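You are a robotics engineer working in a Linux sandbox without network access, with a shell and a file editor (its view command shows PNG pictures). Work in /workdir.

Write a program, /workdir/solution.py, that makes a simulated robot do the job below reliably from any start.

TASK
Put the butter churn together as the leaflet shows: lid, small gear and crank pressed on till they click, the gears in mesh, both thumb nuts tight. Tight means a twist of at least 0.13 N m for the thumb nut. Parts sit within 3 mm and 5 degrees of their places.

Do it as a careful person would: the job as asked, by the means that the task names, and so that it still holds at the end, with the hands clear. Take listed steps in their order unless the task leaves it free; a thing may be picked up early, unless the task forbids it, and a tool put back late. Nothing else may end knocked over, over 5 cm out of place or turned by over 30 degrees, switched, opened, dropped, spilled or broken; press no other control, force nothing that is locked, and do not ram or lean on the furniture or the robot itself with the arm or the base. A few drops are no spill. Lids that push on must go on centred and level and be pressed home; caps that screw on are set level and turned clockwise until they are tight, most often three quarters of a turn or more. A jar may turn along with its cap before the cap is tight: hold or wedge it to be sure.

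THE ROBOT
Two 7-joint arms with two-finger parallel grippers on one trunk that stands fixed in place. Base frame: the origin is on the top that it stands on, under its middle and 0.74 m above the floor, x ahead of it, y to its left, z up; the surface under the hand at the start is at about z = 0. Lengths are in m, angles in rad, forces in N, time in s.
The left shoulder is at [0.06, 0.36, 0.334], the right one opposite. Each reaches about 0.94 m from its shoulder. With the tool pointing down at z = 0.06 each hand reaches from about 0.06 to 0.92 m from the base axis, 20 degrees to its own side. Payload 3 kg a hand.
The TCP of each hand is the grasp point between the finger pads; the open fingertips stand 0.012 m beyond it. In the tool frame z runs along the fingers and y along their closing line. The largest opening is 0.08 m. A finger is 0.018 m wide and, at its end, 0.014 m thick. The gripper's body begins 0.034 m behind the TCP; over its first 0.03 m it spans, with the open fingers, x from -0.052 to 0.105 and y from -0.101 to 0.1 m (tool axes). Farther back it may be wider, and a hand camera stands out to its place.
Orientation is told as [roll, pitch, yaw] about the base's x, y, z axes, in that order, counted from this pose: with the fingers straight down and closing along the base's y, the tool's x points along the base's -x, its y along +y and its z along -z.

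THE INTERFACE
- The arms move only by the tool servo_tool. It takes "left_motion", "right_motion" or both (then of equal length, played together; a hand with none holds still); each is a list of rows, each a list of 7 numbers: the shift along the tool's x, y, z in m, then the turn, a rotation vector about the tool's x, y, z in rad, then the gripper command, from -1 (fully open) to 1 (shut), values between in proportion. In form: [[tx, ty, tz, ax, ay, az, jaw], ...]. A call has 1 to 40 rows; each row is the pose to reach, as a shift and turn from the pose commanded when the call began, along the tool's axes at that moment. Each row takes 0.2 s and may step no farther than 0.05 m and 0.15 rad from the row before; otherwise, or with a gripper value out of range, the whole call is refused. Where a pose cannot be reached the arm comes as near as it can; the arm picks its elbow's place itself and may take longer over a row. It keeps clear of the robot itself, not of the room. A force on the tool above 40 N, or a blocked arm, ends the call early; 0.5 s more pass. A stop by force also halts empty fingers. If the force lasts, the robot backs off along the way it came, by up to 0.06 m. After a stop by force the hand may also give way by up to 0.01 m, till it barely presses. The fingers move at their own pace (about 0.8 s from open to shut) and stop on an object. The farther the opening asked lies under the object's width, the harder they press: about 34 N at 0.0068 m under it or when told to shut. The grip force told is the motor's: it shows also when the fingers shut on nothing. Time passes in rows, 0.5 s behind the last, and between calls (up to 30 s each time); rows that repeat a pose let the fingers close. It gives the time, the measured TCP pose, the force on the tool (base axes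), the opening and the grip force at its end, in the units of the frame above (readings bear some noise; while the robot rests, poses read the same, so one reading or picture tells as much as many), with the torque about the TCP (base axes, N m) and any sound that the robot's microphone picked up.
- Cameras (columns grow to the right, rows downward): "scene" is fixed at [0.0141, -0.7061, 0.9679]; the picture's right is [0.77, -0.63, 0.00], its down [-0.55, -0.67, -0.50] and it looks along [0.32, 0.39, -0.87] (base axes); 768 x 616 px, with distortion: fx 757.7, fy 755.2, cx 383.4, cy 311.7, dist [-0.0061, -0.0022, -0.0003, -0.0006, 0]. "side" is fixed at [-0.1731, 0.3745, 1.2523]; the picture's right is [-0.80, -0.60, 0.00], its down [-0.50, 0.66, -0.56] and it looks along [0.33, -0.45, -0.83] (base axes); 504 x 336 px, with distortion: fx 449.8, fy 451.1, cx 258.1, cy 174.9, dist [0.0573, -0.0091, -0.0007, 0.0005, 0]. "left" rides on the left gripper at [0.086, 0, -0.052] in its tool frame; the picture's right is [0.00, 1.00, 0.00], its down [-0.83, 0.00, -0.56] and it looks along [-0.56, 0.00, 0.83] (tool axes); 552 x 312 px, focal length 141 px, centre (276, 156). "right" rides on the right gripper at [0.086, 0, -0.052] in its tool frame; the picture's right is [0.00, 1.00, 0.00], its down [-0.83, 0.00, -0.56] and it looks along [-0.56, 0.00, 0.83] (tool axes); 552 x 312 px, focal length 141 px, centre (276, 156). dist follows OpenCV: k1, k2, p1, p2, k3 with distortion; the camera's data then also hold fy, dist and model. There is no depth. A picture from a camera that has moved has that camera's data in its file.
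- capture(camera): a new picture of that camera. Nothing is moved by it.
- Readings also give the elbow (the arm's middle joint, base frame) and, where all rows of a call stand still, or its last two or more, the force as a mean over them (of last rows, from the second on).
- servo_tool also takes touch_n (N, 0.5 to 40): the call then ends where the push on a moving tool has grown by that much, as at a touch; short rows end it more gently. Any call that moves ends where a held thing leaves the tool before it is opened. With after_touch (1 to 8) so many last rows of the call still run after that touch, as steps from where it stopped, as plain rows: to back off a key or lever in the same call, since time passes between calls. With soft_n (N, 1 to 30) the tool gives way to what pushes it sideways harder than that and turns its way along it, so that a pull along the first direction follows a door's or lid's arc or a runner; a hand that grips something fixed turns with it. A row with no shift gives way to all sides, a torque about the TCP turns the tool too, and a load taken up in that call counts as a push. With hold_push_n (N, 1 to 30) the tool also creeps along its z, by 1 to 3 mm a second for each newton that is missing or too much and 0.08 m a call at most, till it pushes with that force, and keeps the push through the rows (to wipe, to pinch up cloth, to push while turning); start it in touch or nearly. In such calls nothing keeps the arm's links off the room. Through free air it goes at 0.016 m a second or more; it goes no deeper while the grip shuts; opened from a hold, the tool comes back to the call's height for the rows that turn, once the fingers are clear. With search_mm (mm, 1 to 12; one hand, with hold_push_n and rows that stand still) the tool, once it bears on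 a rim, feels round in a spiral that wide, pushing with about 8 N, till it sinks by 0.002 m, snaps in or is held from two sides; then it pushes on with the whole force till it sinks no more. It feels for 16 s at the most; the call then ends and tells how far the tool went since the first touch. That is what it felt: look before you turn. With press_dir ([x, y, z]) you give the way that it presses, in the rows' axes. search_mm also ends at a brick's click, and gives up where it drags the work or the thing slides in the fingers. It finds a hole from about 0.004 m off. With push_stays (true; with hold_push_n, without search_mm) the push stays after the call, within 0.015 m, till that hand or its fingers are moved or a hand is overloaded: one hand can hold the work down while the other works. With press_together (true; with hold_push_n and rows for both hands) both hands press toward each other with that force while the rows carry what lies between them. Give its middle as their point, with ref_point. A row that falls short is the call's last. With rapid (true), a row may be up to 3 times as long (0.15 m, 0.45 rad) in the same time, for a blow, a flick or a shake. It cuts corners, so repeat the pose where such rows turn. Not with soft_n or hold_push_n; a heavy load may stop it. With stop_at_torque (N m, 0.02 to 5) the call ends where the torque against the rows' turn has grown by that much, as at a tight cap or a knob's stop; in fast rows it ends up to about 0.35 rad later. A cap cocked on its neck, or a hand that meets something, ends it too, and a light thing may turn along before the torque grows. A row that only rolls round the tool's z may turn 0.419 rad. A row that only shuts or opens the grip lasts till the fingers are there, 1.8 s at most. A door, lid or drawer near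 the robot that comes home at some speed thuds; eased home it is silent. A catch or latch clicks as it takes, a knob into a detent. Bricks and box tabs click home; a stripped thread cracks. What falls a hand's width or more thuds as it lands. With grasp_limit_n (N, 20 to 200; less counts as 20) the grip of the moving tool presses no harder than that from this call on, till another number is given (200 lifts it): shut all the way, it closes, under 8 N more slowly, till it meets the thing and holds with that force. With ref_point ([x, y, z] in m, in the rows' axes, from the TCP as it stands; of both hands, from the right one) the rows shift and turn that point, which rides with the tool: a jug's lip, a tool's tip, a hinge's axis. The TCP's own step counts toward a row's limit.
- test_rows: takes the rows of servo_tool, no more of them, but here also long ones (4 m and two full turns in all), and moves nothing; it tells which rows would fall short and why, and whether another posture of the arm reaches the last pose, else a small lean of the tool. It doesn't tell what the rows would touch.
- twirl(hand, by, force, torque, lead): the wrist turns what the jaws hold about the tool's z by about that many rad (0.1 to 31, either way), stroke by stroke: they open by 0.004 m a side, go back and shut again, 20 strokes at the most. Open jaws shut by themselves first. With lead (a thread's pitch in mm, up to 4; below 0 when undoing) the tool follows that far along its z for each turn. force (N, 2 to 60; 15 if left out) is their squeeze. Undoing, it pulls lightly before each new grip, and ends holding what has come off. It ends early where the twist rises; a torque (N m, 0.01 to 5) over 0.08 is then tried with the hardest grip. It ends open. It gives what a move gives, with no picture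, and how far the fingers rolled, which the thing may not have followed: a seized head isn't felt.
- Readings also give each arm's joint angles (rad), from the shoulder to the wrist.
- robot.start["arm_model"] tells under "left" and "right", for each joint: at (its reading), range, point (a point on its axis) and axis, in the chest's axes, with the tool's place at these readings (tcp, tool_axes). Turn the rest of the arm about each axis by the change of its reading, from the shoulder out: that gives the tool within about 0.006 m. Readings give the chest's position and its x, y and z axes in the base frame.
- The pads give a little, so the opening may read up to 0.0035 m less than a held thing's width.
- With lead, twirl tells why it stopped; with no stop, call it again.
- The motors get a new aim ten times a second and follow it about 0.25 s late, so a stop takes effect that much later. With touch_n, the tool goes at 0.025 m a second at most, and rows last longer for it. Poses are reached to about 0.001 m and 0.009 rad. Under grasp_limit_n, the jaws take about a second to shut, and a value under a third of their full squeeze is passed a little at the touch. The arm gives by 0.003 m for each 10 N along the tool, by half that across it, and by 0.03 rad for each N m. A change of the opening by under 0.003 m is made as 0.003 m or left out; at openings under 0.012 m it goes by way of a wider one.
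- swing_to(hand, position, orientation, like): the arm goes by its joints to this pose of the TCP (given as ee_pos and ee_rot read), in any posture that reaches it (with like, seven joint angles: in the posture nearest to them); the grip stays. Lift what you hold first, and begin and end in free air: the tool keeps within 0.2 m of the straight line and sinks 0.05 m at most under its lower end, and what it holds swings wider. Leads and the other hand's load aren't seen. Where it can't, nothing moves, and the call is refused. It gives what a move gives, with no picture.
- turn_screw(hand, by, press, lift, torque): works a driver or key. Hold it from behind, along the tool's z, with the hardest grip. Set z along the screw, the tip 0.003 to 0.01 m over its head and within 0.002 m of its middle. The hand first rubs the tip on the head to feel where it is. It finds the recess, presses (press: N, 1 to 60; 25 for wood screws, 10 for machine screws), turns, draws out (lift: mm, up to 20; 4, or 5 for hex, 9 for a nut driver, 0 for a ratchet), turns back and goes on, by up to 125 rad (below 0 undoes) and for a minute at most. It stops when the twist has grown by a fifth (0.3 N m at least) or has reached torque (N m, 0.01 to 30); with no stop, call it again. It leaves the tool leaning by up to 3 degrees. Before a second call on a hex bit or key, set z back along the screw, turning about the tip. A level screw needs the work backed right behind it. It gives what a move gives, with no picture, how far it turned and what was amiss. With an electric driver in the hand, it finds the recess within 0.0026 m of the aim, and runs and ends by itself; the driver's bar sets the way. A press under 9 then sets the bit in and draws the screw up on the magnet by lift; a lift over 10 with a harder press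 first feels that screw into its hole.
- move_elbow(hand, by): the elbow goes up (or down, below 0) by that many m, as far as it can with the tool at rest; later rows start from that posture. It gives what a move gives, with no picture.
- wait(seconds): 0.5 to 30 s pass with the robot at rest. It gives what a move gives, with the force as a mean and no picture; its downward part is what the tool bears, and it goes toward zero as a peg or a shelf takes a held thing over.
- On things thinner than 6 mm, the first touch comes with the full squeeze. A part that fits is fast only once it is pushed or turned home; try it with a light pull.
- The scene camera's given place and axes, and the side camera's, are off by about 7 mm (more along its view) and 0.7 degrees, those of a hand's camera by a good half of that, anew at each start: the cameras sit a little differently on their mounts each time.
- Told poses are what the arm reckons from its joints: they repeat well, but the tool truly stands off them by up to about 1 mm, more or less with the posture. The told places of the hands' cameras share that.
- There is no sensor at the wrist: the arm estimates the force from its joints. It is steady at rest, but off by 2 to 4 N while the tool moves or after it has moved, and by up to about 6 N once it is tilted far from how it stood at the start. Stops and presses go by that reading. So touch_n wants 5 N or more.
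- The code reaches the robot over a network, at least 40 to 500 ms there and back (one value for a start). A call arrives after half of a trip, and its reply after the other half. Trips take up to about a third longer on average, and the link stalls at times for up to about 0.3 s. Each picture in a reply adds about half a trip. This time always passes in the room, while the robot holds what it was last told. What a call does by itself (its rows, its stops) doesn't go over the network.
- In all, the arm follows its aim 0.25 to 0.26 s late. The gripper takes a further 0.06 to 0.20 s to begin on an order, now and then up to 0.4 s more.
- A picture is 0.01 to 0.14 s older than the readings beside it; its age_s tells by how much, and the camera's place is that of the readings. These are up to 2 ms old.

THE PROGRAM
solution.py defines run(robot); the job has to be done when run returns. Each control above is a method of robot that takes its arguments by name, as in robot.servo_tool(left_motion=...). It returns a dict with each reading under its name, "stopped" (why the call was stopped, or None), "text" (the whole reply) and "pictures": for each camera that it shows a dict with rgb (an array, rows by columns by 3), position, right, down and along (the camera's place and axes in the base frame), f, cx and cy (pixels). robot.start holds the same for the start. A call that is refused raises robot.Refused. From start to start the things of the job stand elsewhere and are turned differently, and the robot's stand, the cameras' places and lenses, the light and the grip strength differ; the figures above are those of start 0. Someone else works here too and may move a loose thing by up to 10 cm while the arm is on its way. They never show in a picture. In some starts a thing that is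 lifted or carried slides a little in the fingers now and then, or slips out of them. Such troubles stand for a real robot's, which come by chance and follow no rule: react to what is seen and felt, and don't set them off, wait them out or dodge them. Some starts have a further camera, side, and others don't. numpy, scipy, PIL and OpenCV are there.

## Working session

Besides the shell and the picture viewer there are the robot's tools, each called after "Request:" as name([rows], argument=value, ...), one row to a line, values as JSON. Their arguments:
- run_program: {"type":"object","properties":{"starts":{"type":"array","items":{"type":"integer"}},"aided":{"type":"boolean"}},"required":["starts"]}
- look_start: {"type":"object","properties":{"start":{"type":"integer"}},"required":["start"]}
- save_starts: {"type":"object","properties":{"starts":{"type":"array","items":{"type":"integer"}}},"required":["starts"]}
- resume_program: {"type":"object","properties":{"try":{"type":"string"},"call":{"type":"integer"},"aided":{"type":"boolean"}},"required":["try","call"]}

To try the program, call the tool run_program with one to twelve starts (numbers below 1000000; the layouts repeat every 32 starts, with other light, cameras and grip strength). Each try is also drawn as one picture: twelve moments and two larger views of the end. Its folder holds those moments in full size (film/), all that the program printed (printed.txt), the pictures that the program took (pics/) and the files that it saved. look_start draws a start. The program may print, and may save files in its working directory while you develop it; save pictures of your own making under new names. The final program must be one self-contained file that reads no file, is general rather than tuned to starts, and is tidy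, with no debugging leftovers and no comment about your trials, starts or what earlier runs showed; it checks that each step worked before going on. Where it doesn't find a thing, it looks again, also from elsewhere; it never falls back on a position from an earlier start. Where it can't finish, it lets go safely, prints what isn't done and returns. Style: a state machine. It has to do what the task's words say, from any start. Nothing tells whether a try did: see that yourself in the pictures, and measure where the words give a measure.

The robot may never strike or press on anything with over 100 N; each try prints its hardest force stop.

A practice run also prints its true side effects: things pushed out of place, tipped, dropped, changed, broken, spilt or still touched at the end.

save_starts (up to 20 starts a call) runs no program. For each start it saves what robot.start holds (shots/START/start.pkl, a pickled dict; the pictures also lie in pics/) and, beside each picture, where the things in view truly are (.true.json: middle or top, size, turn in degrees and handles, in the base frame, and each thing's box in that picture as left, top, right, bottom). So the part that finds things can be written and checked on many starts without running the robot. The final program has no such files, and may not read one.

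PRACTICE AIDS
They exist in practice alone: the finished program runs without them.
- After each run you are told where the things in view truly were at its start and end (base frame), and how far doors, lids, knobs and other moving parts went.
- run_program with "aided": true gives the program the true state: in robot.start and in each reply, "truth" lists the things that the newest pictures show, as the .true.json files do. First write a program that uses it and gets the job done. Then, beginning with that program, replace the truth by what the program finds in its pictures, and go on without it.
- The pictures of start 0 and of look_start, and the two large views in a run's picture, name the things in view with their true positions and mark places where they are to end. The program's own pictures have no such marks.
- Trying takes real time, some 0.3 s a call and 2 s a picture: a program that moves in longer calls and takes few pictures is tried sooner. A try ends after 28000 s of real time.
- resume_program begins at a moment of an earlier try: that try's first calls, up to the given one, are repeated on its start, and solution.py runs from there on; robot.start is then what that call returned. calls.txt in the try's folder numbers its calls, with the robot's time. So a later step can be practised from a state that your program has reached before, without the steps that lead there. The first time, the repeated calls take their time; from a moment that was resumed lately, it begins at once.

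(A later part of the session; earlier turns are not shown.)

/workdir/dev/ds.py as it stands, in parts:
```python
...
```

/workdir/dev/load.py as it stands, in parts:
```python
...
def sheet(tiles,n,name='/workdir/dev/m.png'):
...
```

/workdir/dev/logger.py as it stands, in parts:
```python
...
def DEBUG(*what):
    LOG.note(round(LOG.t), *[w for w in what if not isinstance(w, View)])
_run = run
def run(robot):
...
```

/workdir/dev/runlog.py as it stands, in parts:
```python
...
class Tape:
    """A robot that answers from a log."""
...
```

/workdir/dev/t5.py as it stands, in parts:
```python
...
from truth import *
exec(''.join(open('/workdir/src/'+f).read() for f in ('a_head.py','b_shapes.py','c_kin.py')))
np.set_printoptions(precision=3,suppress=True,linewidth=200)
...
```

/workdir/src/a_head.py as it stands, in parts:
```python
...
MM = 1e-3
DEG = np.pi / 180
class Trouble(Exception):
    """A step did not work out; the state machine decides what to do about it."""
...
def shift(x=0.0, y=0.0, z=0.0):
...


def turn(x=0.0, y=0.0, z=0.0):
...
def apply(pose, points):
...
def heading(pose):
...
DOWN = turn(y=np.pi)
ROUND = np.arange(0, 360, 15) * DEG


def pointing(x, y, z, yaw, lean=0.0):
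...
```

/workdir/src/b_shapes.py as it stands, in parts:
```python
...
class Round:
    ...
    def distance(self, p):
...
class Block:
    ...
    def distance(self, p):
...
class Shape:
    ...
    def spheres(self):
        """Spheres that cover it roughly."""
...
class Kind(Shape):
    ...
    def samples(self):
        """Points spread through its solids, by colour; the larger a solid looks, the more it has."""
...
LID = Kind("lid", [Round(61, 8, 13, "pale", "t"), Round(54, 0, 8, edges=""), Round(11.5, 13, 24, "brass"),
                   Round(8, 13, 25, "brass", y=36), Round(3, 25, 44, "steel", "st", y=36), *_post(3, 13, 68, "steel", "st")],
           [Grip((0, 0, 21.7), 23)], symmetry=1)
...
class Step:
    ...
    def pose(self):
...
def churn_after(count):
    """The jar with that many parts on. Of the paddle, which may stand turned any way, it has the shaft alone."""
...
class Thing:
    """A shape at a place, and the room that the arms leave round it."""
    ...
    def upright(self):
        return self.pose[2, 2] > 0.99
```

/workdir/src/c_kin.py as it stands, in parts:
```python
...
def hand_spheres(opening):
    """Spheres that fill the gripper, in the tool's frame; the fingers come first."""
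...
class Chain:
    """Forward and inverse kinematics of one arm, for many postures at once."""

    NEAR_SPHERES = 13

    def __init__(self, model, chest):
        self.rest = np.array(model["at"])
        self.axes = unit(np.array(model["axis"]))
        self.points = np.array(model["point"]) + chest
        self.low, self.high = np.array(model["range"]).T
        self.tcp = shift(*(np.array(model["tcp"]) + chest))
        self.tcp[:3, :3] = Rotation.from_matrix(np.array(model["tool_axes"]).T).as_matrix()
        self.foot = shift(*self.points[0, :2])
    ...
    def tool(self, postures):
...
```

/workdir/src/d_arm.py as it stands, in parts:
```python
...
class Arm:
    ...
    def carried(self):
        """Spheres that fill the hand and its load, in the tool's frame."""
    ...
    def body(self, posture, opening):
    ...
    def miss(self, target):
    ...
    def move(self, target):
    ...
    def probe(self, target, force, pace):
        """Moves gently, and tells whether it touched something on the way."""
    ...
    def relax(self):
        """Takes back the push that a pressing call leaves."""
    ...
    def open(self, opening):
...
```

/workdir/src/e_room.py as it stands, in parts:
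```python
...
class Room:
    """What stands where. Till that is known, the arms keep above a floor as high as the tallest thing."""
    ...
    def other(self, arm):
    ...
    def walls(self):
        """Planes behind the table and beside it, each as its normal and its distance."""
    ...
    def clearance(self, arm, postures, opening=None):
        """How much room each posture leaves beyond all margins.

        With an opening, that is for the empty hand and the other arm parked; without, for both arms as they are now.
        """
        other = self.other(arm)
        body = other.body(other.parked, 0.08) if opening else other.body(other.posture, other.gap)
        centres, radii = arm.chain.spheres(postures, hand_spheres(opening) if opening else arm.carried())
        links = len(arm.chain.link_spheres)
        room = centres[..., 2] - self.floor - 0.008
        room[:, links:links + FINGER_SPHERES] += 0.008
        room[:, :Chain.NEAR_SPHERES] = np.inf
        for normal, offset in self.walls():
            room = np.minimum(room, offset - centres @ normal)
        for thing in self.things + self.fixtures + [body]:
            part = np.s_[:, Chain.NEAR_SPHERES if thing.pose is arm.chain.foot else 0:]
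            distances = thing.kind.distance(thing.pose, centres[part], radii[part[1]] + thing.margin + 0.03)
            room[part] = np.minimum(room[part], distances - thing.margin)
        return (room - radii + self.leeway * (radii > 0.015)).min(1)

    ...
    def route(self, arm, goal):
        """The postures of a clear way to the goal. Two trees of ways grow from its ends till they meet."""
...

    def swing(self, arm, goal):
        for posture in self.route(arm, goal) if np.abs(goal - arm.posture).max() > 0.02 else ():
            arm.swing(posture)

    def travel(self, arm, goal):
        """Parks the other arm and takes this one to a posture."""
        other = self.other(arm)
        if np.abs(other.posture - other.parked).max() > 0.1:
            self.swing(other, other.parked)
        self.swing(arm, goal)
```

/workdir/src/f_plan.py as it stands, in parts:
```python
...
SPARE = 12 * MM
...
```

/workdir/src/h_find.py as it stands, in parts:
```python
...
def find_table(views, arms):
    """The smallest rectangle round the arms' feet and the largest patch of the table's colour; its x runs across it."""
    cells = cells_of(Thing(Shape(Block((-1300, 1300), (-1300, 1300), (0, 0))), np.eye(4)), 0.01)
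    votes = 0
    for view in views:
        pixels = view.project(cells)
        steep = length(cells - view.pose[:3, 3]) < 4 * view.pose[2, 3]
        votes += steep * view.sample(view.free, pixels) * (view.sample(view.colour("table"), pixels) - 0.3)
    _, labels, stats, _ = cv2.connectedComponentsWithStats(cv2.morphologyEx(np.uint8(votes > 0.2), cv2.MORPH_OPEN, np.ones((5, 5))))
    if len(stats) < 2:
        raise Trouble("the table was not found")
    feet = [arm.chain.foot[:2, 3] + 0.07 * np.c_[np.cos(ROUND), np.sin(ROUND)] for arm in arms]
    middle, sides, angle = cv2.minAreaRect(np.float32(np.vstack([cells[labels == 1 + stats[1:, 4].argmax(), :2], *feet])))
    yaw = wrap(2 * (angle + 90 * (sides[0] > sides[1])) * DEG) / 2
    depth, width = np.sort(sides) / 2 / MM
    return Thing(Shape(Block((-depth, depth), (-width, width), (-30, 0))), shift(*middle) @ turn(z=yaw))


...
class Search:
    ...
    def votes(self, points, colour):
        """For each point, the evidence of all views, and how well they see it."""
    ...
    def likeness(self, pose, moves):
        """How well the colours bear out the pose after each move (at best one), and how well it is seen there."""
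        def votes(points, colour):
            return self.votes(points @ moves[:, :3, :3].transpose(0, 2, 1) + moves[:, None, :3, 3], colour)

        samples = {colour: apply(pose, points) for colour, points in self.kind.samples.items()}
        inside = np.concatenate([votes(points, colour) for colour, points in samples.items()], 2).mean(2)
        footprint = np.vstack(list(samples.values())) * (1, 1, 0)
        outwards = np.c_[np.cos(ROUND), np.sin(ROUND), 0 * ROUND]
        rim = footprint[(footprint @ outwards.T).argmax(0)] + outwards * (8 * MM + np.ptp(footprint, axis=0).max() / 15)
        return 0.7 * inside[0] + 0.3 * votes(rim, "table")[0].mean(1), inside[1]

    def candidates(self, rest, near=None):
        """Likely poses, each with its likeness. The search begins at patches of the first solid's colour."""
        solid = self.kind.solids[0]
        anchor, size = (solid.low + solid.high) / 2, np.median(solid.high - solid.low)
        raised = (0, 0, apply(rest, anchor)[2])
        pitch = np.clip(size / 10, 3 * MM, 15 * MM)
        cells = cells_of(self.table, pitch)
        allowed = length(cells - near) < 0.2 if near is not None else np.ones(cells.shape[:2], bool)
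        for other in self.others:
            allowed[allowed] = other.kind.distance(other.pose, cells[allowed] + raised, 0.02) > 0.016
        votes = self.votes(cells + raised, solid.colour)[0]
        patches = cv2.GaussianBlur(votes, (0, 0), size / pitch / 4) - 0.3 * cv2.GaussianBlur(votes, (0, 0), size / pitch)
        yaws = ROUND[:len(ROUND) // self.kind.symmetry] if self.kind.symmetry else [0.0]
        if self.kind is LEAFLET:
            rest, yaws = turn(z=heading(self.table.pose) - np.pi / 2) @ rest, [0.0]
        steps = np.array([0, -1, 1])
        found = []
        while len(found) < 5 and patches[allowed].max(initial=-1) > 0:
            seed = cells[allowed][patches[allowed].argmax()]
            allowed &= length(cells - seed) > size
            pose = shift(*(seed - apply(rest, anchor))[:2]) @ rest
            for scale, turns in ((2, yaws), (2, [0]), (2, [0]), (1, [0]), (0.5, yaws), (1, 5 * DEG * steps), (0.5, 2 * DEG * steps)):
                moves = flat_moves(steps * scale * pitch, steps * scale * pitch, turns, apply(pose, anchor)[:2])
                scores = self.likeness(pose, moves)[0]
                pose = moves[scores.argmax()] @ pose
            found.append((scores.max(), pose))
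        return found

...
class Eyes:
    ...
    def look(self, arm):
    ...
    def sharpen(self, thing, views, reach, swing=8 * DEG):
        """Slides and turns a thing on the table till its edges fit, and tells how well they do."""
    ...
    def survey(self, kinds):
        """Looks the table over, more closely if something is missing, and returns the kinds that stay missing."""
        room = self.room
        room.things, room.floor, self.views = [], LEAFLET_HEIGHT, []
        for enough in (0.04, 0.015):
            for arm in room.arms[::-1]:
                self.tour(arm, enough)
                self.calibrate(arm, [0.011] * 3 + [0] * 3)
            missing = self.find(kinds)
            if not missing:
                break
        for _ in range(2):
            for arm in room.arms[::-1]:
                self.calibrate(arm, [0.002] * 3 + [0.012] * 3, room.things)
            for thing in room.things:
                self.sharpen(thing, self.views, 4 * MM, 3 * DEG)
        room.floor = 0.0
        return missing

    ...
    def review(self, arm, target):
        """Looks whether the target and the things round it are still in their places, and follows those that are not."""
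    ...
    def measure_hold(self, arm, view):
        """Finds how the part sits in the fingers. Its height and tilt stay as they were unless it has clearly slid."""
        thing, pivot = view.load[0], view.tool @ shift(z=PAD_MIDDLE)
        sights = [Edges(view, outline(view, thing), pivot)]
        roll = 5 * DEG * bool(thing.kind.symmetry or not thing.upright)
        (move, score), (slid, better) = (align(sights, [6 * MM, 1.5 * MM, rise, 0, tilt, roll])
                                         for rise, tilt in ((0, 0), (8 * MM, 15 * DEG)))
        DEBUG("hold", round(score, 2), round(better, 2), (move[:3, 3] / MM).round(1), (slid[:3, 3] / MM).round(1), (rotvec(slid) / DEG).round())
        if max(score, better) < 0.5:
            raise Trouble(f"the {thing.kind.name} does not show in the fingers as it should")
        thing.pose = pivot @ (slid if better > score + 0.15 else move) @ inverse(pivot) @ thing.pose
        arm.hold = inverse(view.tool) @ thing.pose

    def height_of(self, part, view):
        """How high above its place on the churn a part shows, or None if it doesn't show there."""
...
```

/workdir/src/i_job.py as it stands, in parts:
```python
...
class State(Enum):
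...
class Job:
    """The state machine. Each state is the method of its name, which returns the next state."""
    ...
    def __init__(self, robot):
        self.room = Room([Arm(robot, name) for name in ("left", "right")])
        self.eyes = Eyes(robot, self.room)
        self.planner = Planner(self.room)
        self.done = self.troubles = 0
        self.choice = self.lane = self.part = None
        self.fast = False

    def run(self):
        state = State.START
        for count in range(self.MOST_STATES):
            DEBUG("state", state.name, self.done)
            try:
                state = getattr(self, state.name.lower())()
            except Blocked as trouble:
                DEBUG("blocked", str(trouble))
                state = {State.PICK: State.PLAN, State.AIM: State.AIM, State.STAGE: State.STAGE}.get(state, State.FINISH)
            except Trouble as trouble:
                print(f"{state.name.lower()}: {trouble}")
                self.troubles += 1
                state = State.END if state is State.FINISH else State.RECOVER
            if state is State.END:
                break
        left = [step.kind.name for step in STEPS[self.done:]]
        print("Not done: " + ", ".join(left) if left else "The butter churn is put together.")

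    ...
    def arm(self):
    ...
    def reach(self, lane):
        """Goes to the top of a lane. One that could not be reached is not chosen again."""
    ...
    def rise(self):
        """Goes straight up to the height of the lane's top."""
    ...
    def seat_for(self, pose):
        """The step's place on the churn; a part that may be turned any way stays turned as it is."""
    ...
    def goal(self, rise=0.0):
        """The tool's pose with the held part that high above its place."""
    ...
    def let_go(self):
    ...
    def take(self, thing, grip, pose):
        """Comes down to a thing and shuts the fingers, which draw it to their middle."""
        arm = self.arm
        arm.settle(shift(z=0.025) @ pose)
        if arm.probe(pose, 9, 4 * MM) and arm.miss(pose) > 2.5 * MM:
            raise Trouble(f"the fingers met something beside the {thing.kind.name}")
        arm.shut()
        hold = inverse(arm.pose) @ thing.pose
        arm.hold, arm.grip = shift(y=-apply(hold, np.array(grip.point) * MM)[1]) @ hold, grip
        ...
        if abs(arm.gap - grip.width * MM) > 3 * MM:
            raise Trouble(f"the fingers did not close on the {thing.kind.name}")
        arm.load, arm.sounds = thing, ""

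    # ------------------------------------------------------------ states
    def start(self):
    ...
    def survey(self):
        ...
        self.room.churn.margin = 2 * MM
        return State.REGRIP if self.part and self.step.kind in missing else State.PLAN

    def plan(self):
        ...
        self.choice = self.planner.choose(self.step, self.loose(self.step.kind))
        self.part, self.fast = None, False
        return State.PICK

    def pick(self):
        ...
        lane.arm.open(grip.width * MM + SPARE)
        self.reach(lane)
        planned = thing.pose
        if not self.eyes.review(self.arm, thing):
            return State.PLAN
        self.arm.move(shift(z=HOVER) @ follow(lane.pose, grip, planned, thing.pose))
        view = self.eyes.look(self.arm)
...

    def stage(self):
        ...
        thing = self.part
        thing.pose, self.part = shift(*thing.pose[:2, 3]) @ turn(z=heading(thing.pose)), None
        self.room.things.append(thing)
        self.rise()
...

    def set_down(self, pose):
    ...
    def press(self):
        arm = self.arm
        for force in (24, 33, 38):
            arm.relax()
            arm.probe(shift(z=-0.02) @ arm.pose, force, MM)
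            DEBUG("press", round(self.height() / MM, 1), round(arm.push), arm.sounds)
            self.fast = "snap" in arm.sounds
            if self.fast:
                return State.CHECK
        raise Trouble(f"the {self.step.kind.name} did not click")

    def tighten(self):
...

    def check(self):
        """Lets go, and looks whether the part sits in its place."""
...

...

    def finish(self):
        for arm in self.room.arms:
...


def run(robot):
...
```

View /workdir/dev/m.png

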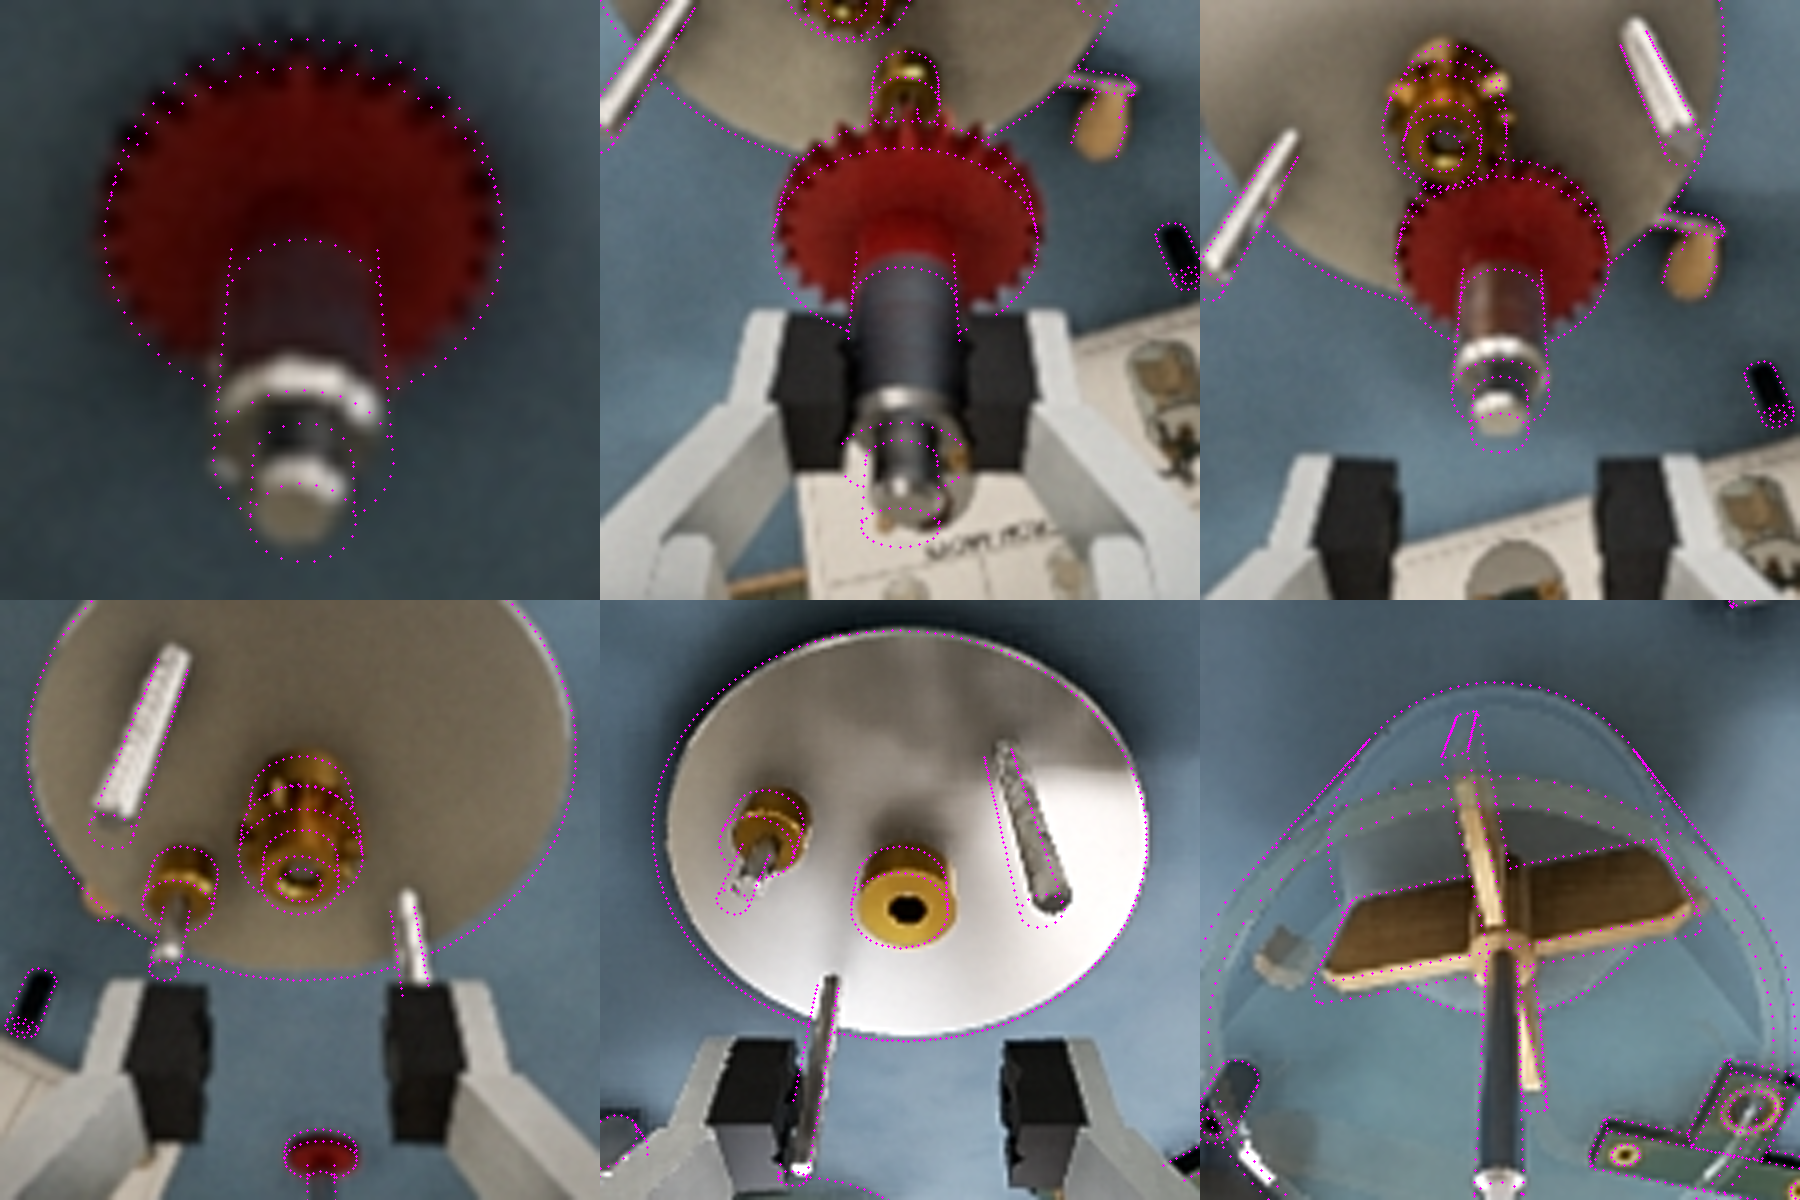

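```bash
cd /workdir && export OMP_NUM_THREADS=1 && python dev/show.py runs/021_start60 "" 0 60| cut -c1-600; python dev/show.py runs/021_start37 "" 170 | cut -c1-500; cat > dev/t16.py <<'E'
exec(open('/workdir/dev/ds.py').read())
job=Job(Tape('runs/021_start60')); job.start(); job.survey()
print([(t.kind.name,t.pose[:2,3].round(3).tolist()) for t in job.room.things])
tiles=[v.rgb[...,::-1] for v in job.eyes.views]; sheet(tiles[:9],3)
E
python dev/t16.py
```

```text
 <START c0 t0>
 <SURVEY c1 t2> survey [] ;
 <PLAN0 c37 t62> <PICK c37 t62> locate paddle [(1.56)] [312.2 493.8   0. ]; gone sleeve -0.15; locate sleeve [(0.67), (0.7)] [337.3 493.4   0. ];
 <PLAN0 c42 t81> <PICK c42 t81> locate paddle [(1.55)] [311.9 493.8   0. ]; locate paddle [(1.21)] [313.7 494.7   0. ]; take 7.9 [ 34.5  -0.3 135.1]; <STAGE c54 t98> hold 1.15 1.34 [-2.1  0.2  0. ] [1.3 0.2 5.3] [ 0. -2. -0.]; hold 1.46 1.46 [-0.4  0.   0. ] [-0.4 -0.  -0.3] [0. 0. 0.];
 locate paddle [(1.41)] [ 163.6 -177.9    0. ]; locate paddle [(1.37)] [ 164.9 -177.1    0. ]; take 8.2 [  1.    0.7 137.3]; <AIM c179 t316> hold 1.06 1.22 [-2.8  0.6  0. ] [0.2 0.6 4.5] [ 0. -2.  0.]; locate churn [(0.85)] [408.6  65.2   0. ]; hold 1.15 1.17 [ 0. -0.  0.] [-0.6 -0.   1.4] [ 0.  0. -0.]; locate churn [(0.77)] [408.3  64.8   0. ]; aim [-1.  -0.1  0. ]; <SEAT c189 t327> seat paddle False -2.5 4; <CHECK c190 t336> height 1.14 [-0.   0.1 -5.4];
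 <RECOVER c195 t340>
 <SURVEY c197 t342> survey [] ;
 <PLAN0 c223 t388> <PICK c223 t388> locate paddle [(1.4)] [406.5  65.4   0. ]; locate paddle [(1.29)] [405.9  65.5   0. ]; take 7.8 [ 35.7  -0.3 135.3]; <STAGE c234 t419> hold 1.07 1.13 [-1.   0.6  0. ] [ 1.9  0.6 -4.9] [ 0. -1.  0.]; hold 1.11 1.13 [-0.3 -0.1  0. ] [ 1.2 -0.2 -2.1] [ 0. -1. -0.]; locate paddle [(1.44)] [ 164.5 -178.1    0. ];
 <PLAN0 c244 t435> <PICK c244 t435> locate paddle [(1.45)] [ 164.2 -177.8    0. ]; locate paddle [(1.4)] [ 166.  -176.7    0. ]; take 8.2 [  0.    0.3 138.1]; <AIM c258 t451> blocked no clear way for the right arm; <AIM c258 t451> blocked no clear way for the right arm; <AIM c258 t451> blocked no clear way for the right arm; <AIM c258 t451> blocked no clear way for the right arm; <AIM c258 t451> blocked no clear way for the right arm; <AIM c258 t451> blocked no clear way for the right arm; <AIM 
 <RECOVER c280 t451> blocked no clear way for the right arm; <FINISH c281 t628>
[('leaflet', [0.549, -0.011]), ('paddle', [0.313, 0.493]), ('lid', [0.406, -0.167]), ('churn', [0.237, -0.005]), ('large gear', [0.493, 0.283]), ('bridge', [0.192, -0.163]), ('crank', [0.343, 0.001]), ('sleeve', [0.487, 0.049]), ('sleeve', [0.354, 0.497]), ('thumb nut', [0.232, -0.285]), ('small gear', [0.378, 0.205]), ('thumb nut', [0.299, -0.293])]
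```

```bash
cd /workdir && export OMP_NUM_THREADS=1 && cat >> dev/ds.py <<'E'
def why(room,arm,q,opening=None):
    c,r=arm.chain.spheres(q,hand_spheres(opening) if opening else arm.carried()); c=c[0]; other=room.other(arm); out=[]
    for k,(n,o) in enumerate(room.walls()): d=o-c@n-r; out.append((d.min(),f'wall{k}',d.argmin()))
    d=c[:,2]-r-room.floor; d[:13]=9; out.append((d.min(),'floor',d.argmin()))
    for th,name in [(t,t.kind.name) for t in room.things]+list(zip(room.fixtures,('mast','pedL','pedR')))+[(other.body(other.parked,0.08) if opening else other.body(other.posture,other.gap),'other')]:
        d=th.kind.distance(th.pose,c)-r-th.margin
        if th.pose is arm.chain.foot: d[:13]=9
        out.append((d.min(),name,d.argmin()))
    return [(float(round(a*1e3,1)),b,int(c)) for a,b,c in sorted(out)[:3]]
E
cat > dev/t17.py <<'E'
exec(open('/workdir/dev/ds.py').read())
job=Job(Tape('runs/021_start37')); route=Room.route
def rt(room,arm,goal):
    try: return route(room,arm,goal)
    except Blocked:
        print(arm.name,arm.posture,goal,arm.chain.tool([arm.posture,goal])[:,:3,3]); print(why(room,arm,arm.posture),why(room,arm,goal),room.other(arm).posture,room.other(arm).parked)
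        for q in np.linspace(arm.posture,goal,7): print(why(room,arm,q))
        print([(t.kind.name,t.pose[:2,3].round(3).tolist()) for t in room.things]); raise End
Room.route=rt
try: job.run()
except End: pass
E
timeout 550 python dev/t17.py
```

```text
check: the paddle sits -5 mm too high
check: the paddle sits -3 mm too high
check: the paddle sits -5 mm too high
right [-0.3  0.1 -0.2  1.2  0.   1.8 -0. ] [-0.5  0.1  0.   1.2  0.   1.8 -0. ] [[ 0.5 -0.6  0.6]
 [ 0.5 -0.6  0.6]]
[(12.2, 'other', 2), (47.0, 'wall2', 70), (207.5, 'wall0', 76)] [(12.3, 'other', 2), (46.3, 'wall2', 70), (206.8, 'wall0', 76)] [ 1.3  0.   0.1  2.1 -0.   1.  -1.2] [-0.8  0.1  0.   1.2 -0.   1.8  1.6]
[(12.2, 'other', 2), (47.0, 'wall2', 70), (207.5, 'wall0', 76)]
[(11.9, 'other', 2), (46.9, 'wall2', 70), (207.3, 'wall0', 76)]
[(11.7, 'other', 2), (46.8, 'wall2', 70), (207.1, 'wall0', 76)]
[(11.7, 'other', 2), (46.7, 'wall2', 70), (207.0, 'wall0', 76)]
[(11.7, 'other', 2), (46.5, 'wall2', 70), (206.9, 'wall0', 76)]
[(12.0, 'other', 2), (46.4, 'wall2', 70), (206.9, 'wall0', 76)]
[(12.3, 'other', 2), (46.3, 'wall2', 70), (206.8, 'wall0', 76)]
[('leaflet', [0.574, 0.06]), ('lid', [0.461, -0.143]), ('churn', [0.408, 0.063]), ('large gear', [0.217, -0.002]), ('bridge', [0.313, -0.075]), ('crank', [0.264, -0.207]), ('sleeve', [0.35, 0.487]), ('sleeve', [0.508, 0.196]), ('thumb nut', [0.503, 0.024]), ('thumb nut', [0.453, -0.242]), ('small gear', [0.248, 0.065])]
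```

```bash
cd /workdir && export OMP_NUM_THREADS=1 && python - <<'E'
def sub(f,*pairs):
    s=open(f).read()
    for a,b in zip(pairs[::2],pairs[1::2]):
        assert s.count(a)==1,(f,a,s.count(a))
        s=s.replace(a,b)
    open(f,'w').write(s)
open('/workdir/dev/ed.py','w').write('''def sub(f,*pairs):
    f='/workdir/src/'+f if '/' not in f else f
    s=open(f).read()
    for a,b in zip(pairs[::2],pairs[1::2]):
        assert s.count(a)==1,(f,a,s.count(a))
        s=s.replace(a,b)
    open(f,'w').write(s)
def between(f,a,b,new):
    f='/workdir/src/'+f; s=open(f).read(); i=s.index(a); j=s.index(b,i) if b else len(s); open(f,'w').write(s[:i]+new+s[j:])
''')
exec(open('/workdir/dev/ed.py').read())
between('e_room.py','    def swing(self, arm, goal):',None,'''    def swing(self, arm, goal):
        if np.abs(goal - arm.posture).max() > 0.3 or arm.miss(arm.chain.tool(goal)[0]) > 0.01:
            for posture in self.route(arm, goal):
                arm.swing(posture)

    def travel(self, arm, goal):
        """Parks the other arm and takes this one to a posture."""
        other = self.other(arm)
        try:
            self.swing(other, other.parked)
        except Blocked:
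            self.swing(arm, arm.parked)
            self.swing(other, other.parked)
        self.swing(arm, goal)
''')
sub('e_room.py','''        return (room - radii + self.leeway''','''        room[:, :Chain.SHOULDER_SPHERES] += self.TRAVEL_MARGIN
        return (room - radii + self.leeway''')
sub('c_kin.py','    NEAR_SPHERES = 13\n','    SHOULDER_SPHERES = 3\n    NEAR_SPHERES = 13\n')
sub('b_shapes.py','''        return self.pose[2, 2] > 0.99
''','''        return self.pose[2, 2] > 0.99

    def rim(self):
        """The points of its footprint that lie farthest out, all the way round."""
        footprint = apply(self.pose, np.vstack(list(self.kind.samples.values()))) * (1, 1, 0)
        return footprint[(footprint @ OUTWARDS.T).argmax(0)]
''')
sub('a_head.py','ROUND = np.arange(0, 360, 15) * DEG\n','ROUND = np.arange(0, 360, 15) * DEG\nOUTWARDS = np.c_[np.cos(ROUND), np.sin(ROUND), 0 * ROUND]\n')
sub('h_find.py','''        samples = {colour: apply(pose, points) for colour, points in self.kind.samples.items()}
        inside = np.concatenate([votes(points, colour) for colour, points in samples.items()], 2).mean(2)
        footprint = np.vstack(list(samples.values())) * (1, 1, 0)
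        outwards = np.c_[np.cos(ROUND), np.sin(ROUND), 0 * ROUND]
        rim = footprint[(footprint @ outwards.T).argmax(0)] + outwards * (8 * MM + np.ptp(footprint, axis=0).max() / 15)
''','''        inside = np.concatenate([votes(apply(pose, points), colour) for colour, points in self.kind.samples.items()], 2).mean(2)
        rim = Thing(self.kind, pose).rim()
        rim += OUTWARDS * (8 * MM + np.ptp(rim, axis=0).max() / 15)
''','''            allowed[allowed] = other.kind.distance(other.pose, cells[allowed] + raised, 0.02) > 0.016
''','''            allowed[allowed] = np.any(cells[allowed] @ OUTWARDS.T > (other.rim() * OUTWARDS).sum(1) + 0.016, 1)
''','0.07 * np.c_[np.cos(ROUND), np.sin(ROUND)] for','0.07 * OUTWARDS[:, :2] for',
'for enough in (0.04, 0.015):','for enough in (0.04, 0.025):','better > score + 0.15','better > score + 0.5')
sub('i_job.py','''        self.done = self.troubles = 0
        self.choice = self.lane = self.part = None
        self.fast = False
''','''        self.done = self.troubles = 0
        self.choice = self.lane = self.berth = self.part = None
        self.fast = False
''','''                DEBUG("blocked", str(trouble))
                state = {State.PICK: State.PLAN, State.AIM: State.AIM, State.STAGE: State.STAGE}.get(state, State.FINISH)
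''','''                DEBUG("blocked", str(trouble))
                self.troubles += 0.2
                retry = {State.PICK: State.PLAN, State.AIM: State.AIM, State.STAGE: State.STAGE, State.FINISH: State.END}
                state = retry.get(state, State.RECOVER) if self.troubles < self.MOST_TROUBLES else State.END
''','''        arm.load, arm.sounds = thing, ""
''','''        arm.load = thing
''','''        return State.REGRIP if self.part and self.step.kind in missing else State.PLAN
''','''        return State.PLAN
''','''        self.part, self.fast = None, False
        return State.PICK''','''        self.berth, self.fast = None, False
        self.choice.lane.arm.sounds = ""
        return State.PICK''','''        thing.pose, self.part = shift(*thing.pose[:2, 3]) @ turn(z=heading(thing.pose)), None
''','''        thing.pose = shift(*thing.pose[:2, 3]) @ turn(z=heading(thing.pose))
''','''        self.reach(lane)
        if not self.eyes.review(arm, churn):''','''        self.reach(lane)
        self.berth = lane
        if not self.eyes.review(arm, churn):''','''        for force in (24, 33, 38):
            arm.relax()
            arm.probe(shift(z=-0.02) @ arm.pose, force, MM)
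            DEBUG("press", round(self.height() / MM, 1), round(arm.push), arm.sounds)
            self.fast = "snap" in arm.sounds
            if self.fast:
                return State.CHECK
        raise Trouble(f"the {self.step.kind.name} did not click")
''','''        for force in (28, 35, 39):
            if "snap" not in arm.sounds:
                arm.relax()
                arm.probe(shift(z=-0.02) @ arm.pose, force, MM)
                DEBUG("press", round(self.height() / MM, 1), round(arm.push), arm.sounds)
        if "snap" not in arm.sounds:
            raise Trouble(f"the {self.step.kind.name} did not click")
        return State.CHECK
''')
between('i_job.py','    def check(self):','    def finish(self):','''    def inspect(self):
        """Looks at the churn from above the part's place, and tells how high the part sits there."""
        step, churn = self.step, self.room.churn
        view = self.eyes.look(self.arm)
        if step.kind is LID:
            churn.pose = shift(*churn.pose[:3, 3]) @ turn(z=heading(self.part.pose))
        self.eyes.sharpen(churn, [view], 6 * MM)
        self.part.pose = self.seat_for(self.part.pose)
        height = self.eyes.height_of(self.part, view)
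        if height is None:
            raise Trouble(f"the {step.kind.name} does not show in its place")
        return height

    def check(self):
        """Lets go, and looks whether the part sits in its place."""
        if self.arm.load:
            self.let_go()
        self.arm.move(shift(z=0.04) @ self.arm.pose)
        if self.inspect() > 3.5 * MM:
            raise Trouble(f"the {self.step.kind.name} sits too high")
        self.rise()
        self.done, self.berth = self.done + 1, None
        self.room.churn.kind = churn_after(self.done)
        return State.PLAN

    def regrip(self):
        """Takes hold again of a part that may have stayed on the churn."""
        arm, berth, self.berth = self.berth.arm, self.berth, None
        arm.open(arm.grip.width * MM + SPARE)
        self.reach(berth)
        self.part = Thing(self.step.kind, berth.pose @ arm.hold)
        arm.move(self.goal(0.06))
        height = max(self.inspect(), 0.0)
        self.part.pose = shift(z=height) @ self.part.pose
        self.berth = berth
        self.take(self.part, arm.grip, self.goal(height))
        return State.SEAT

    def recover(self):
        """Frees the hand: a part that is nearly home stays there, any other goes back to where it was taken."""
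        if self.lane:
            arm = self.arm
            if arm.gap < 3 * MM:
                arm.load = None
            if arm.load and not (self.berth and self.height() < 8 * MM):
                arm.grip, self.berth = replace(arm.grip, width=arm.gap / MM), None
                self.rise()
                self.reach(self.choice.lane)
                self.set_down(self.choice.lane.pose)
            arm.open(arm.gap + SPARE)
            self.rise()
        return State.FINISH if self.troubles >= self.MOST_TROUBLES else State.REGRIP if self.berth else State.SURVEY

''')
s=open('/workdir/dev/logger.py').read()
s=s.replace("_run = run","Job.MOST_TROUBLES = 3\n_run = run"); open('/workdir/dev/logger.py','w').write(s)
E
(timeout 500 python dev/sim.py 5 "{2:('drop',0),4:('drop',0)}" > /tmp/a.txt 2>&1 &  timeout 500 python dev/sim.py 19,0 > /tmp/b.txt 2>&1; wait); tail -n 12 /tmp/a.txt /tmp/b.txt | cut -c1-300; bash dev/mk.sh
```

```text
==> /tmp/a.txt <==
5:  [drop lid]aim: the lid is no longer held as it was taken
 [drop small gear]aim: the small gear is no longer held as it was taken
The butter churn is put together.
   calls 497 sim 706 cpu 114

==> /tmp/b.txt <==
19: The butter churn is put together.
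   calls 424 sim 605 cpu 81
0: The butter churn is put together.
   calls 508 sim 728 cpu 83
```

Request:
run_program(starts=[60,37,51,32,35,40], aided=true)

```text
start 60: the program ran to its end; ended at 1351 s after 788 calls; force stops 0; side effects: none; picture: runs/022_start60/film.png
truly, at the start (base frame, m): butter churn jar middle [0.237, -0.006, 0.063], turned -173.0 degrees; maple paddle middle [0.312, 0.494, 0.074], turned 115.0 degrees; large gear middle [0.494, 0.283, 0.029], turned 149.0 degrees; gear bridge middle [0.21, -0.154, 0.005], turned -66.0 degrees; black sleeve middle [0.488, 0.05, 0.016], turned -161.0 degrees; black sleeve middle [0.102, 0.024, 0.016], turned -124.0 degrees; butter churn lid middle [0.406, -0.167, 0.034], turned -61.0 degrees; small gear middle [0.379, 0.205, 0.008], turned 114.0 degrees; thumb nut middle [0.298, -0.294, 0.007], turned 51.0 degrees; thumb nut middle [0.23, -0.285, 0.007], turned 145.0 degrees; butter churn crank middle [0.376, 0.013, 0.012], turned 56.0 degrees; butter churn leaflet middle [0.643, -0.007, 0.133], turned -89.0 degrees
truly, at the end (base frame, m): butter churn jar middle [0.25, -0.011, 0.063], turned 171.0 degrees; maple paddle middle [0.25, -0.011, 0.082], turned 124.0 degrees; large gear middle [0.283, -0.023, 0.171], turned 59.0 degrees; gear bridge middle [0.268, -0.018, 0.167], turned -110.0 degrees; black sleeve middle [0.234, -0.05, 0.146], turned 97.0 degrees; black sleeve middle [0.264, 0.029, 0.146], turned 149.0 degrees; butter churn lid middle [0.25, -0.011, 0.151], turned -110.0 degrees; small gear middle [0.25, -0.011, 0.151], turned 75.0 degrees; thumb nut middle [0.235, -0.051, 0.178], turned 153.0 degrees; thumb nut middle [0.231, -0.285, 0.007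], turned 144.0 degrees; butter churn crank middle [0.376, 0.013, 0.012], turned 56.0 degrees
aim: the thumb nut does not stay put in the fingers
survey: the jar or the leaflet was not found
survey: the jar or the leaflet was not found
Not done: thumb nut, crank
[calls 786 sim 1351 real 2749 cpu 144]

start 37: the program ran to its end; ended at 575 s after 350 calls; force stops 0; side effects: none; picture: runs/022_start37/film.png
truly, at the start (base frame, m): butter churn jar middle [0.407, 0.064, 0.063], turned -89.0 degrees; maple paddle middle [0.569, 0.386, 0.074], turned 27.0 degrees; large gear middle [0.215, -0.001, 0.029], turned -126.0 degrees; gear bridge middle [0.334, -0.079, 0.005], turned -99.0 degrees; black sleeve middle [0.508, 0.196, 0.016], turned 23.0 degrees; black sleeve middle [0.349, 0.488, 0.016], turned 116.0 degrees; butter churn lid middle [0.46, -0.142, 0.034], turned 82.0 degrees; small gear middle [0.246, 0.066, 0.008], turned -179.0 degrees; thumb nut middle [0.503, 0.024, 0.007], turned -111.0 degrees; thumb nut middle [0.453, -0.242, 0.007], turned 11.0 degrees; butter churn crank middle [0.298, -0.214, 0.012], turned 24.0 degrees; butter churn leaflet middle [0.668, 0.061, 0.133], turned -91.0 degrees
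truly, at the end (base frame, m): butter churn jar middle [0.406, 0.067, 0.063], turned -91.0 degrees; maple paddle middle [0.406, 0.067, 0.082], turned -53.0 degrees; large gear middle [0.37, 0.063, 0.171], turned -126.0 degrees; gear bridge middle [0.386, 0.065, 0.165], turned 95.0 degrees; black sleeve middle [0.402, 0.108, 0.146], turned 44.0 degrees; black sleeve middle [0.41, 0.024, 0.146], turned 138.0 degrees; butter churn lid middle [0.406, 0.067, 0.151], turned 95.0 degrees; small gear middle [0.406, 0.067, 0.151], turned 159.0 degrees; thumb nut middle [0.503, 0.024, 0.007], turned -111.0 degrees; thumb nut middle [0.47, -0.13, 0.007], turned 69.0 degrees; butter churn crank middle [0.298, -0.214, 0.012], turned 24.0 degrees
pick: the paddle is no longer held as it was taken
pick: the bridge is no longer held as it was taken
aim: the thumb nut is no longer held as it was taken
Not done: thumb nut, thumb nut, crank
[calls 350 sim 575 real 957 cpu 82]

start 51: the program ran to its end; ended at 816 s after 544 calls; force stops 0; side effects: none; picture: runs/022_start51/film.png
truly, at the start (base frame, m): butter churn jar middle [0.414, 0.015, 0.063], turned 6.0 degrees; maple paddle middle [0.265, 0.018, 0.074], turned -176.0 degrees; large gear middle [0.331, 0.407, 0.029], turned -98.0 degrees; gear bridge middle [0.223, -0.169, 0.005], turned -80.0 degrees; black sleeve middle [0.131, 0.18, 0.016], turned -42.0 degrees; black sleeve middle [0.46, 0.117, 0.016], turned -52.0 degrees; butter churn lid middle [0.385, -0.208, 0.034], turned -85.0 degrees; small gear middle [0.356, 0.198, 0.008], turned -58.0 degrees; thumb nut middle [0.332, -0.375, 0.007], turned 32.0 degrees; thumb nut middle [0.116, -0.217, 0.007], turned 53.0 degrees; butter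 churn crank middle [0.427, -0.362, 0.012], turned -42.0 degrees; butter churn leaflet middle [0.613, -0.022, 0.133], turned -88.0 degrees
truly, at the end (base frame, m): butter churn jar middle [0.415, 0.012, 0.063], turned -3.0 degrees; maple paddle middle [0.414, 0.011, 0.082], turned 176.0 degrees; large gear middle [0.451, 0.018, 0.171], turned -70.0 degrees; gear bridge middle [0.435, 0.015, 0.167], turned -81.0 degrees; black sleeve middle [0.408, 0.053, 0.146], turned -54.0 degrees; black sleeve middle [0.422, -0.03, 0.146], turned -31.0 degrees; butter churn lid middle [0.415, 0.012, 0.151], turned -81.0 degrees; small gear middle [0.414, 0.011, 0.151], turned -54.0 degrees; thumb nut middle [0.421, -0.03, 0.183], turned -147.0 degrees; thumb nut middle [0.408, 0.053, 0.178], turned -151.0 degrees; butter churn crank middle [0.48, 0.023, 0.208], turned 11.0 degrees
The butter churn is put together.
[calls 544 sim 816 real 1706 cpu 68]

start 32: the program ran to its end; ended at 497 s after 296 calls; force stops 0; side effects: none; picture: runs/022_start32/film.png
truly, at the start (base frame, m): butter churn jar middle [0.231, -0.254, 0.063], turned 158.0 degrees; maple paddle middle [0.492, -0.096, 0.074], turned 70.0 degrees; large gear middle [0.193, 0.073, 0.029], turned 67.0 degrees; gear bridge middle [0.324, -0.418, 0.005], turned -81.0 degrees; black sleeve middle [0.442, -0.193, 0.016], turned 138.0 degrees; black sleeve middle [0.367, 0.088, 0.016], turned 110.0 degrees; butter churn lid middle [0.479, -0.311, 0.034], turned -101.0 degrees; small gear middle [0.272, 0.155, 0.008], turned 104.0 degrees; thumb nut middle [0.529, -0.48, 0.007], turned 94.0 degrees; thumb nut middle [0.539, -0.596, 0.007], turned 161.0 degrees; butter churn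 crank middle [0.226, -0.581, 0.012], turned 96.0 degrees; butter churn leaflet middle [0.686, -0.265, 0.133], turned -89.0 degrees
truly, at the end (base frame, m): butter churn jar middle [0.231, -0.253, 0.063], turned 158.0 degrees; maple paddle middle [0.231, -0.253, 0.082], turned 47.0 degrees; large gear middle [0.261, -0.234, 0.171], turned 3.0 degrees; gear bridge middle [0.324, -0.418, 0.005], turned -81.0 degrees; black sleeve middle [0.254, -0.289, 0.146], turned 103.0 degrees; black sleeve middle [0.367, 0.088, 0.016], turned 110.0 degrees; butter churn lid middle [0.231, -0.253, 0.151], turned -58.0 degrees; small gear middle [0.231, -0.253, 0.151], turned 132.0 degrees; thumb nut middle [0.529, -0.48, 0.007], turned 94.0 degrees; thumb nut middle [0.539, -0.596, 0.007], turned 161.0 degrees; butter churn crank middle [0.226, -0.581, 0.012], turned 96.0 degrees
pick: the lid is no longer held as it was taken
pick: the lid is no longer held as it was taken
check: the sleeve sits too high
Not done: sleeve, sleeve, bridge, thumb nut, thumb nut, crank
[calls 296 sim 497 real 832 cpu 81]

start 35: the program ran to its end; ended at 1182 s after 674 calls; force stops 0; side effects: none; picture: runs/022_start35/film.png
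truly, at the start (base frame, m): butter churn jar middle [0.31, -0.129, 0.063], turned 37.0 degrees; maple paddle middle [0.193, 0.04, 0.074], turned -18.0 degrees; large gear middle [0.192, -0.26, 0.029], turned 54.0 degrees; gear bridge middle [0.315, -0.297, 0.005], turned -45.0 degrees; black sleeve middle [0.077, 0.179, 0.016], turned -10.0 degrees; black sleeve middle [0.127, -0.144, 0.016], turned 65.0 degrees; butter churn lid middle [0.527, -0.234, 0.034], turned -151.0 degrees; small gear middle [0.119, 0.144, 0.008], turned -46.0 degrees; thumb nut middle [0.322, -0.414, 0.007], turned -167.0 degrees; thumb nut middle [0.409, -0.282, 0.007], turned 25.0 degrees; butter churn crank middle [0.553, -0.414, 0.012], turned -82.0 degrees; butter churn leaflet middle [0.506, 0.12, 0.133], turned -44.0 degrees
truly, at the end (base frame, m): butter churn jar middle [0.307, -0.139, 0.063], turned 38.0 degrees; maple paddle middle [0.307, -0.138, 0.082], turned -41.0 degrees; large gear middle [0.339, -0.154, 0.171], turned 79.0 degrees; gear bridge middle [0.325, -0.148, 0.167], turned -116.0 degrees; black sleeve middle [0.325, -0.101, 0.146], turned -64.0 degrees; black sleeve middle [0.288, -0.176, 0.146], turned 89.0 degrees; butter churn lid middle [0.307, -0.139, 0.151], turned -115.0 degrees; small gear middle [0.307, -0.138, 0.151], turned -132.0 degrees; thumb nut middle [0.325, -0.101, 0.178], turned -88.0 degrees; thumb nut middle [0.289, -0.177, 0.178], turned -180.0 degrees; butter churn crank middle [0.345, -0.125, 0.208], turned 77.0 degrees
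The butter churn is put together.
[calls 673 sim 1182 real 2660 cpu 70]

start 40: the program ran to its end; ended at 1052 s after 678 calls; force stops 0; side effects: none; picture: runs/022_start40/film.png
truly, at the start (base frame, m): butter churn jar middle [0.412, -0.145, 0.063], turned -16.0 degrees; maple paddle middle [0.415, 0.051, 0.074], turned 88.0 degrees; large gear middle [0.195, -0.192, 0.029], turned 34.0 degrees; gear bridge middle [0.281, -0.356, 0.005], turned -89.0 degrees; black sleeve middle [0.466, 0.182, 0.016], turned -23.0 degrees; black sleeve middle [0.232, 0.076, 0.016], turned -111.0 degrees; butter churn lid middle [0.41, -0.359, 0.034], turned -176.0 degrees; small gear middle [0.257, 0.136, 0.008], turned 15.0 degrees; thumb nut middle [0.437, -0.253, 0.007], turned 54.0 degrees; thumb nut middle [0.34, -0.553, 0.007], turned -159.0 degrees; butter churn crank middle [0.213, -0.529, 0.012], turned 46.0 degrees; butter churn leaflet middle [0.626, -0.139, 0.133], turned -88.0 degrees
truly, at the end (base frame, m): butter churn jar middle [0.414, -0.146, 0.063], turned -26.0 degrees; maple paddle middle [0.414, -0.145, 0.082], turned 43.0 degrees; large gear middle [0.448, -0.132, 0.171], turned 40.0 degrees; gear bridge middle [0.433, -0.138, 0.166], turned -69.0 degrees; black sleeve middle [0.428, -0.185, 0.146], turned -58.0 degrees; black sleeve middle [0.398, -0.106, 0.146], turned 173.0 degrees; butter churn lid middle [0.414, -0.146, 0.151], turned -69.0 degrees; small gear middle [0.414, -0.145, 0.151], turned -5.0 degrees; thumb nut middle [0.399, -0.107, 0.178], turned 79.0 degrees; thumb nut middle [0.429, -0.185, 0.178], turned 40.0 degrees; butter churn crank middle [0.477, -0.127, 0.208], turned 10.0 degrees
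The butter churn is put together.
[calls 678 sim 1052 real 2458 cpu 62]
```

```bash
cd /workdir && for s in 51 35; do python dev/show.py runs/022_start$s "stroke,firm,height" | grep TIGHTEN | sed 's/<[A-Z0-9]* c[0-9]* t[0-9]*>//g; s/stroke/s/g; s/False/F/g; s/True/T/g' | cut -c1-1300; done
```

```text
      s 4.8 F 0.01 10 23.9; s 4.8 T 0.13 1 23.9; firm 0.04 [0.03 0.14 0.07 0.17 0.15 0.2  0.1  0.19] 14; s 5.4 F 0.19 14 23.9;  height 1.44 [ 0.9 -0.8  0.8];
      s 0.3 T 0.16 2 23.7; firm 0.09 [0.12 0.05 0.05 0.07 0.08 0.09 0.01 0.12] 17; s 0.8 F 0.12 17 24.2; s 5.8 F 0.04 7 24.2; s 10.7 F 0.08 11 23.7; s 15.6 F 0.08 11 23.9; s 17.9 T 0.05 1 23.9; firm -0.03 [ 0.01 -0.01 -0.02  0.12  0.12  0.14  0.01  0.01] 18; s 18.4 F 0.01 18 23.7; s 19.9 T -0.02 2 23.7; firm 0.07 [ 0.05  0.13  0.02  0.06  0.16  0.07 -0.01  0.01] 17; s 20.4 F 0.01 17 23.7; s 25.3 F 0.02 9 23.7; s 30.3 F -0.01 10 23.7; s 35.2 F 0.05 11 24.2; s 37.9 T -0.05 3 23.7; firm -0.02 [0.15 0.22 0.26 0.44 0.34 0.27 0.41 0.44] 14; s 38.5 F 0.44 14 23.7;  height 1.25 [-0.3  0.4 -0.8];
      s 4.7 F 0.02 7 23.8; s 9.3 F 0.03 8 23.5; s 10.5 T 0.15 0 24.0; firm 0.09 [0.06 0.11 0.15 0.21 0.05 0.05 0.06 0.  ] 12; s 11.0 F 0.0 12 23.8; s 15.6 F 0.07 6 23.8; s 17.8 T 0.16 -1 23.5; firm -0.01 [0.07 0.04 0.04 0.02 0.1  0.23 0.21 0.2 ] 13; s 18.3 F 0.2 13 24.0; s 19.3 T 0.24 0 24.0; firm 0.04 [0.06 0.07 0.08 0.06 0.04 0.07 0.06 0.03] 11; s 19.8 F 0.03 11 24.0; s 24.4 F 0.15 6 24.0; s 29.0 F 0.02 6 23.5; s 30.3 T 0.13 -1 23.8; firm 0.17 [0.17 0.1  0.08 0.11 0.13 0.08 0.06 0.14] 13; s 30.8 F 0.14 13 23.5; s 35.3 F 0.19 7 23.5; s 35.6 T 0.14 -2 23.5; firm 0.23 [0.25 0.27 0.28 0.29 0.32 0.44 0.33 0.26] 10; s 36.1 F 0.26 10 24.0;  height 1.44 [-0.  -0.  -0.2];
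      s 2.8 T 0.11 1 24.0; firm 0.11 [ 0.17  0.2   0.1   0.16  0.17  0.1   0.06 -0.02] 15; s 3.3 F -0.02 15 23.5; s 4.6 T 0.22 -1 23.5; firm 0.12 [0.12 0.12 0.18 0.16 0.17 0.11 0.08 0.04] 12; s 5.2 F 0.04 12 23.8; s 9.9 F 0.16 7 23.5; s 14.7 F 0.04 7 23.5; s 19.4 F 0.1 10 24.0; s 20.3 T 0.22 0 23.8; firm 0.09 [0.06 0.06 0.11 0.04 0.08 0.06 0.08 0.04] 16; s 20.8 F 0.04 16 24.0; s 25.5 F 0.1 10 23.8; s 30.2 F -0.01 8 23.5; s 32.1 T 0.03 0 24.0; firm 0.09 [0.09 0.23 0.15 0.12 0.12 0.11 0.09 0.13] 13; s 32.6 F 0.13 13 23.5; s 33.3 T 0.14 1 23.5; firm 0.16 [0.14 0.15 0.13 0.17 0.18 0.13 0.19 0.12] 15; s 33.7 F 0.12 15 24.0; s 36.4 T -0.01 -1 23.8; firm 0.18 [0.27 0.39 0.47 0.32 0.45 0.32 0.37 0.36] 12; s 36.8 F 0.36 12 24.0;  height 1.34 [-0.4 -0.  -1.6];
```

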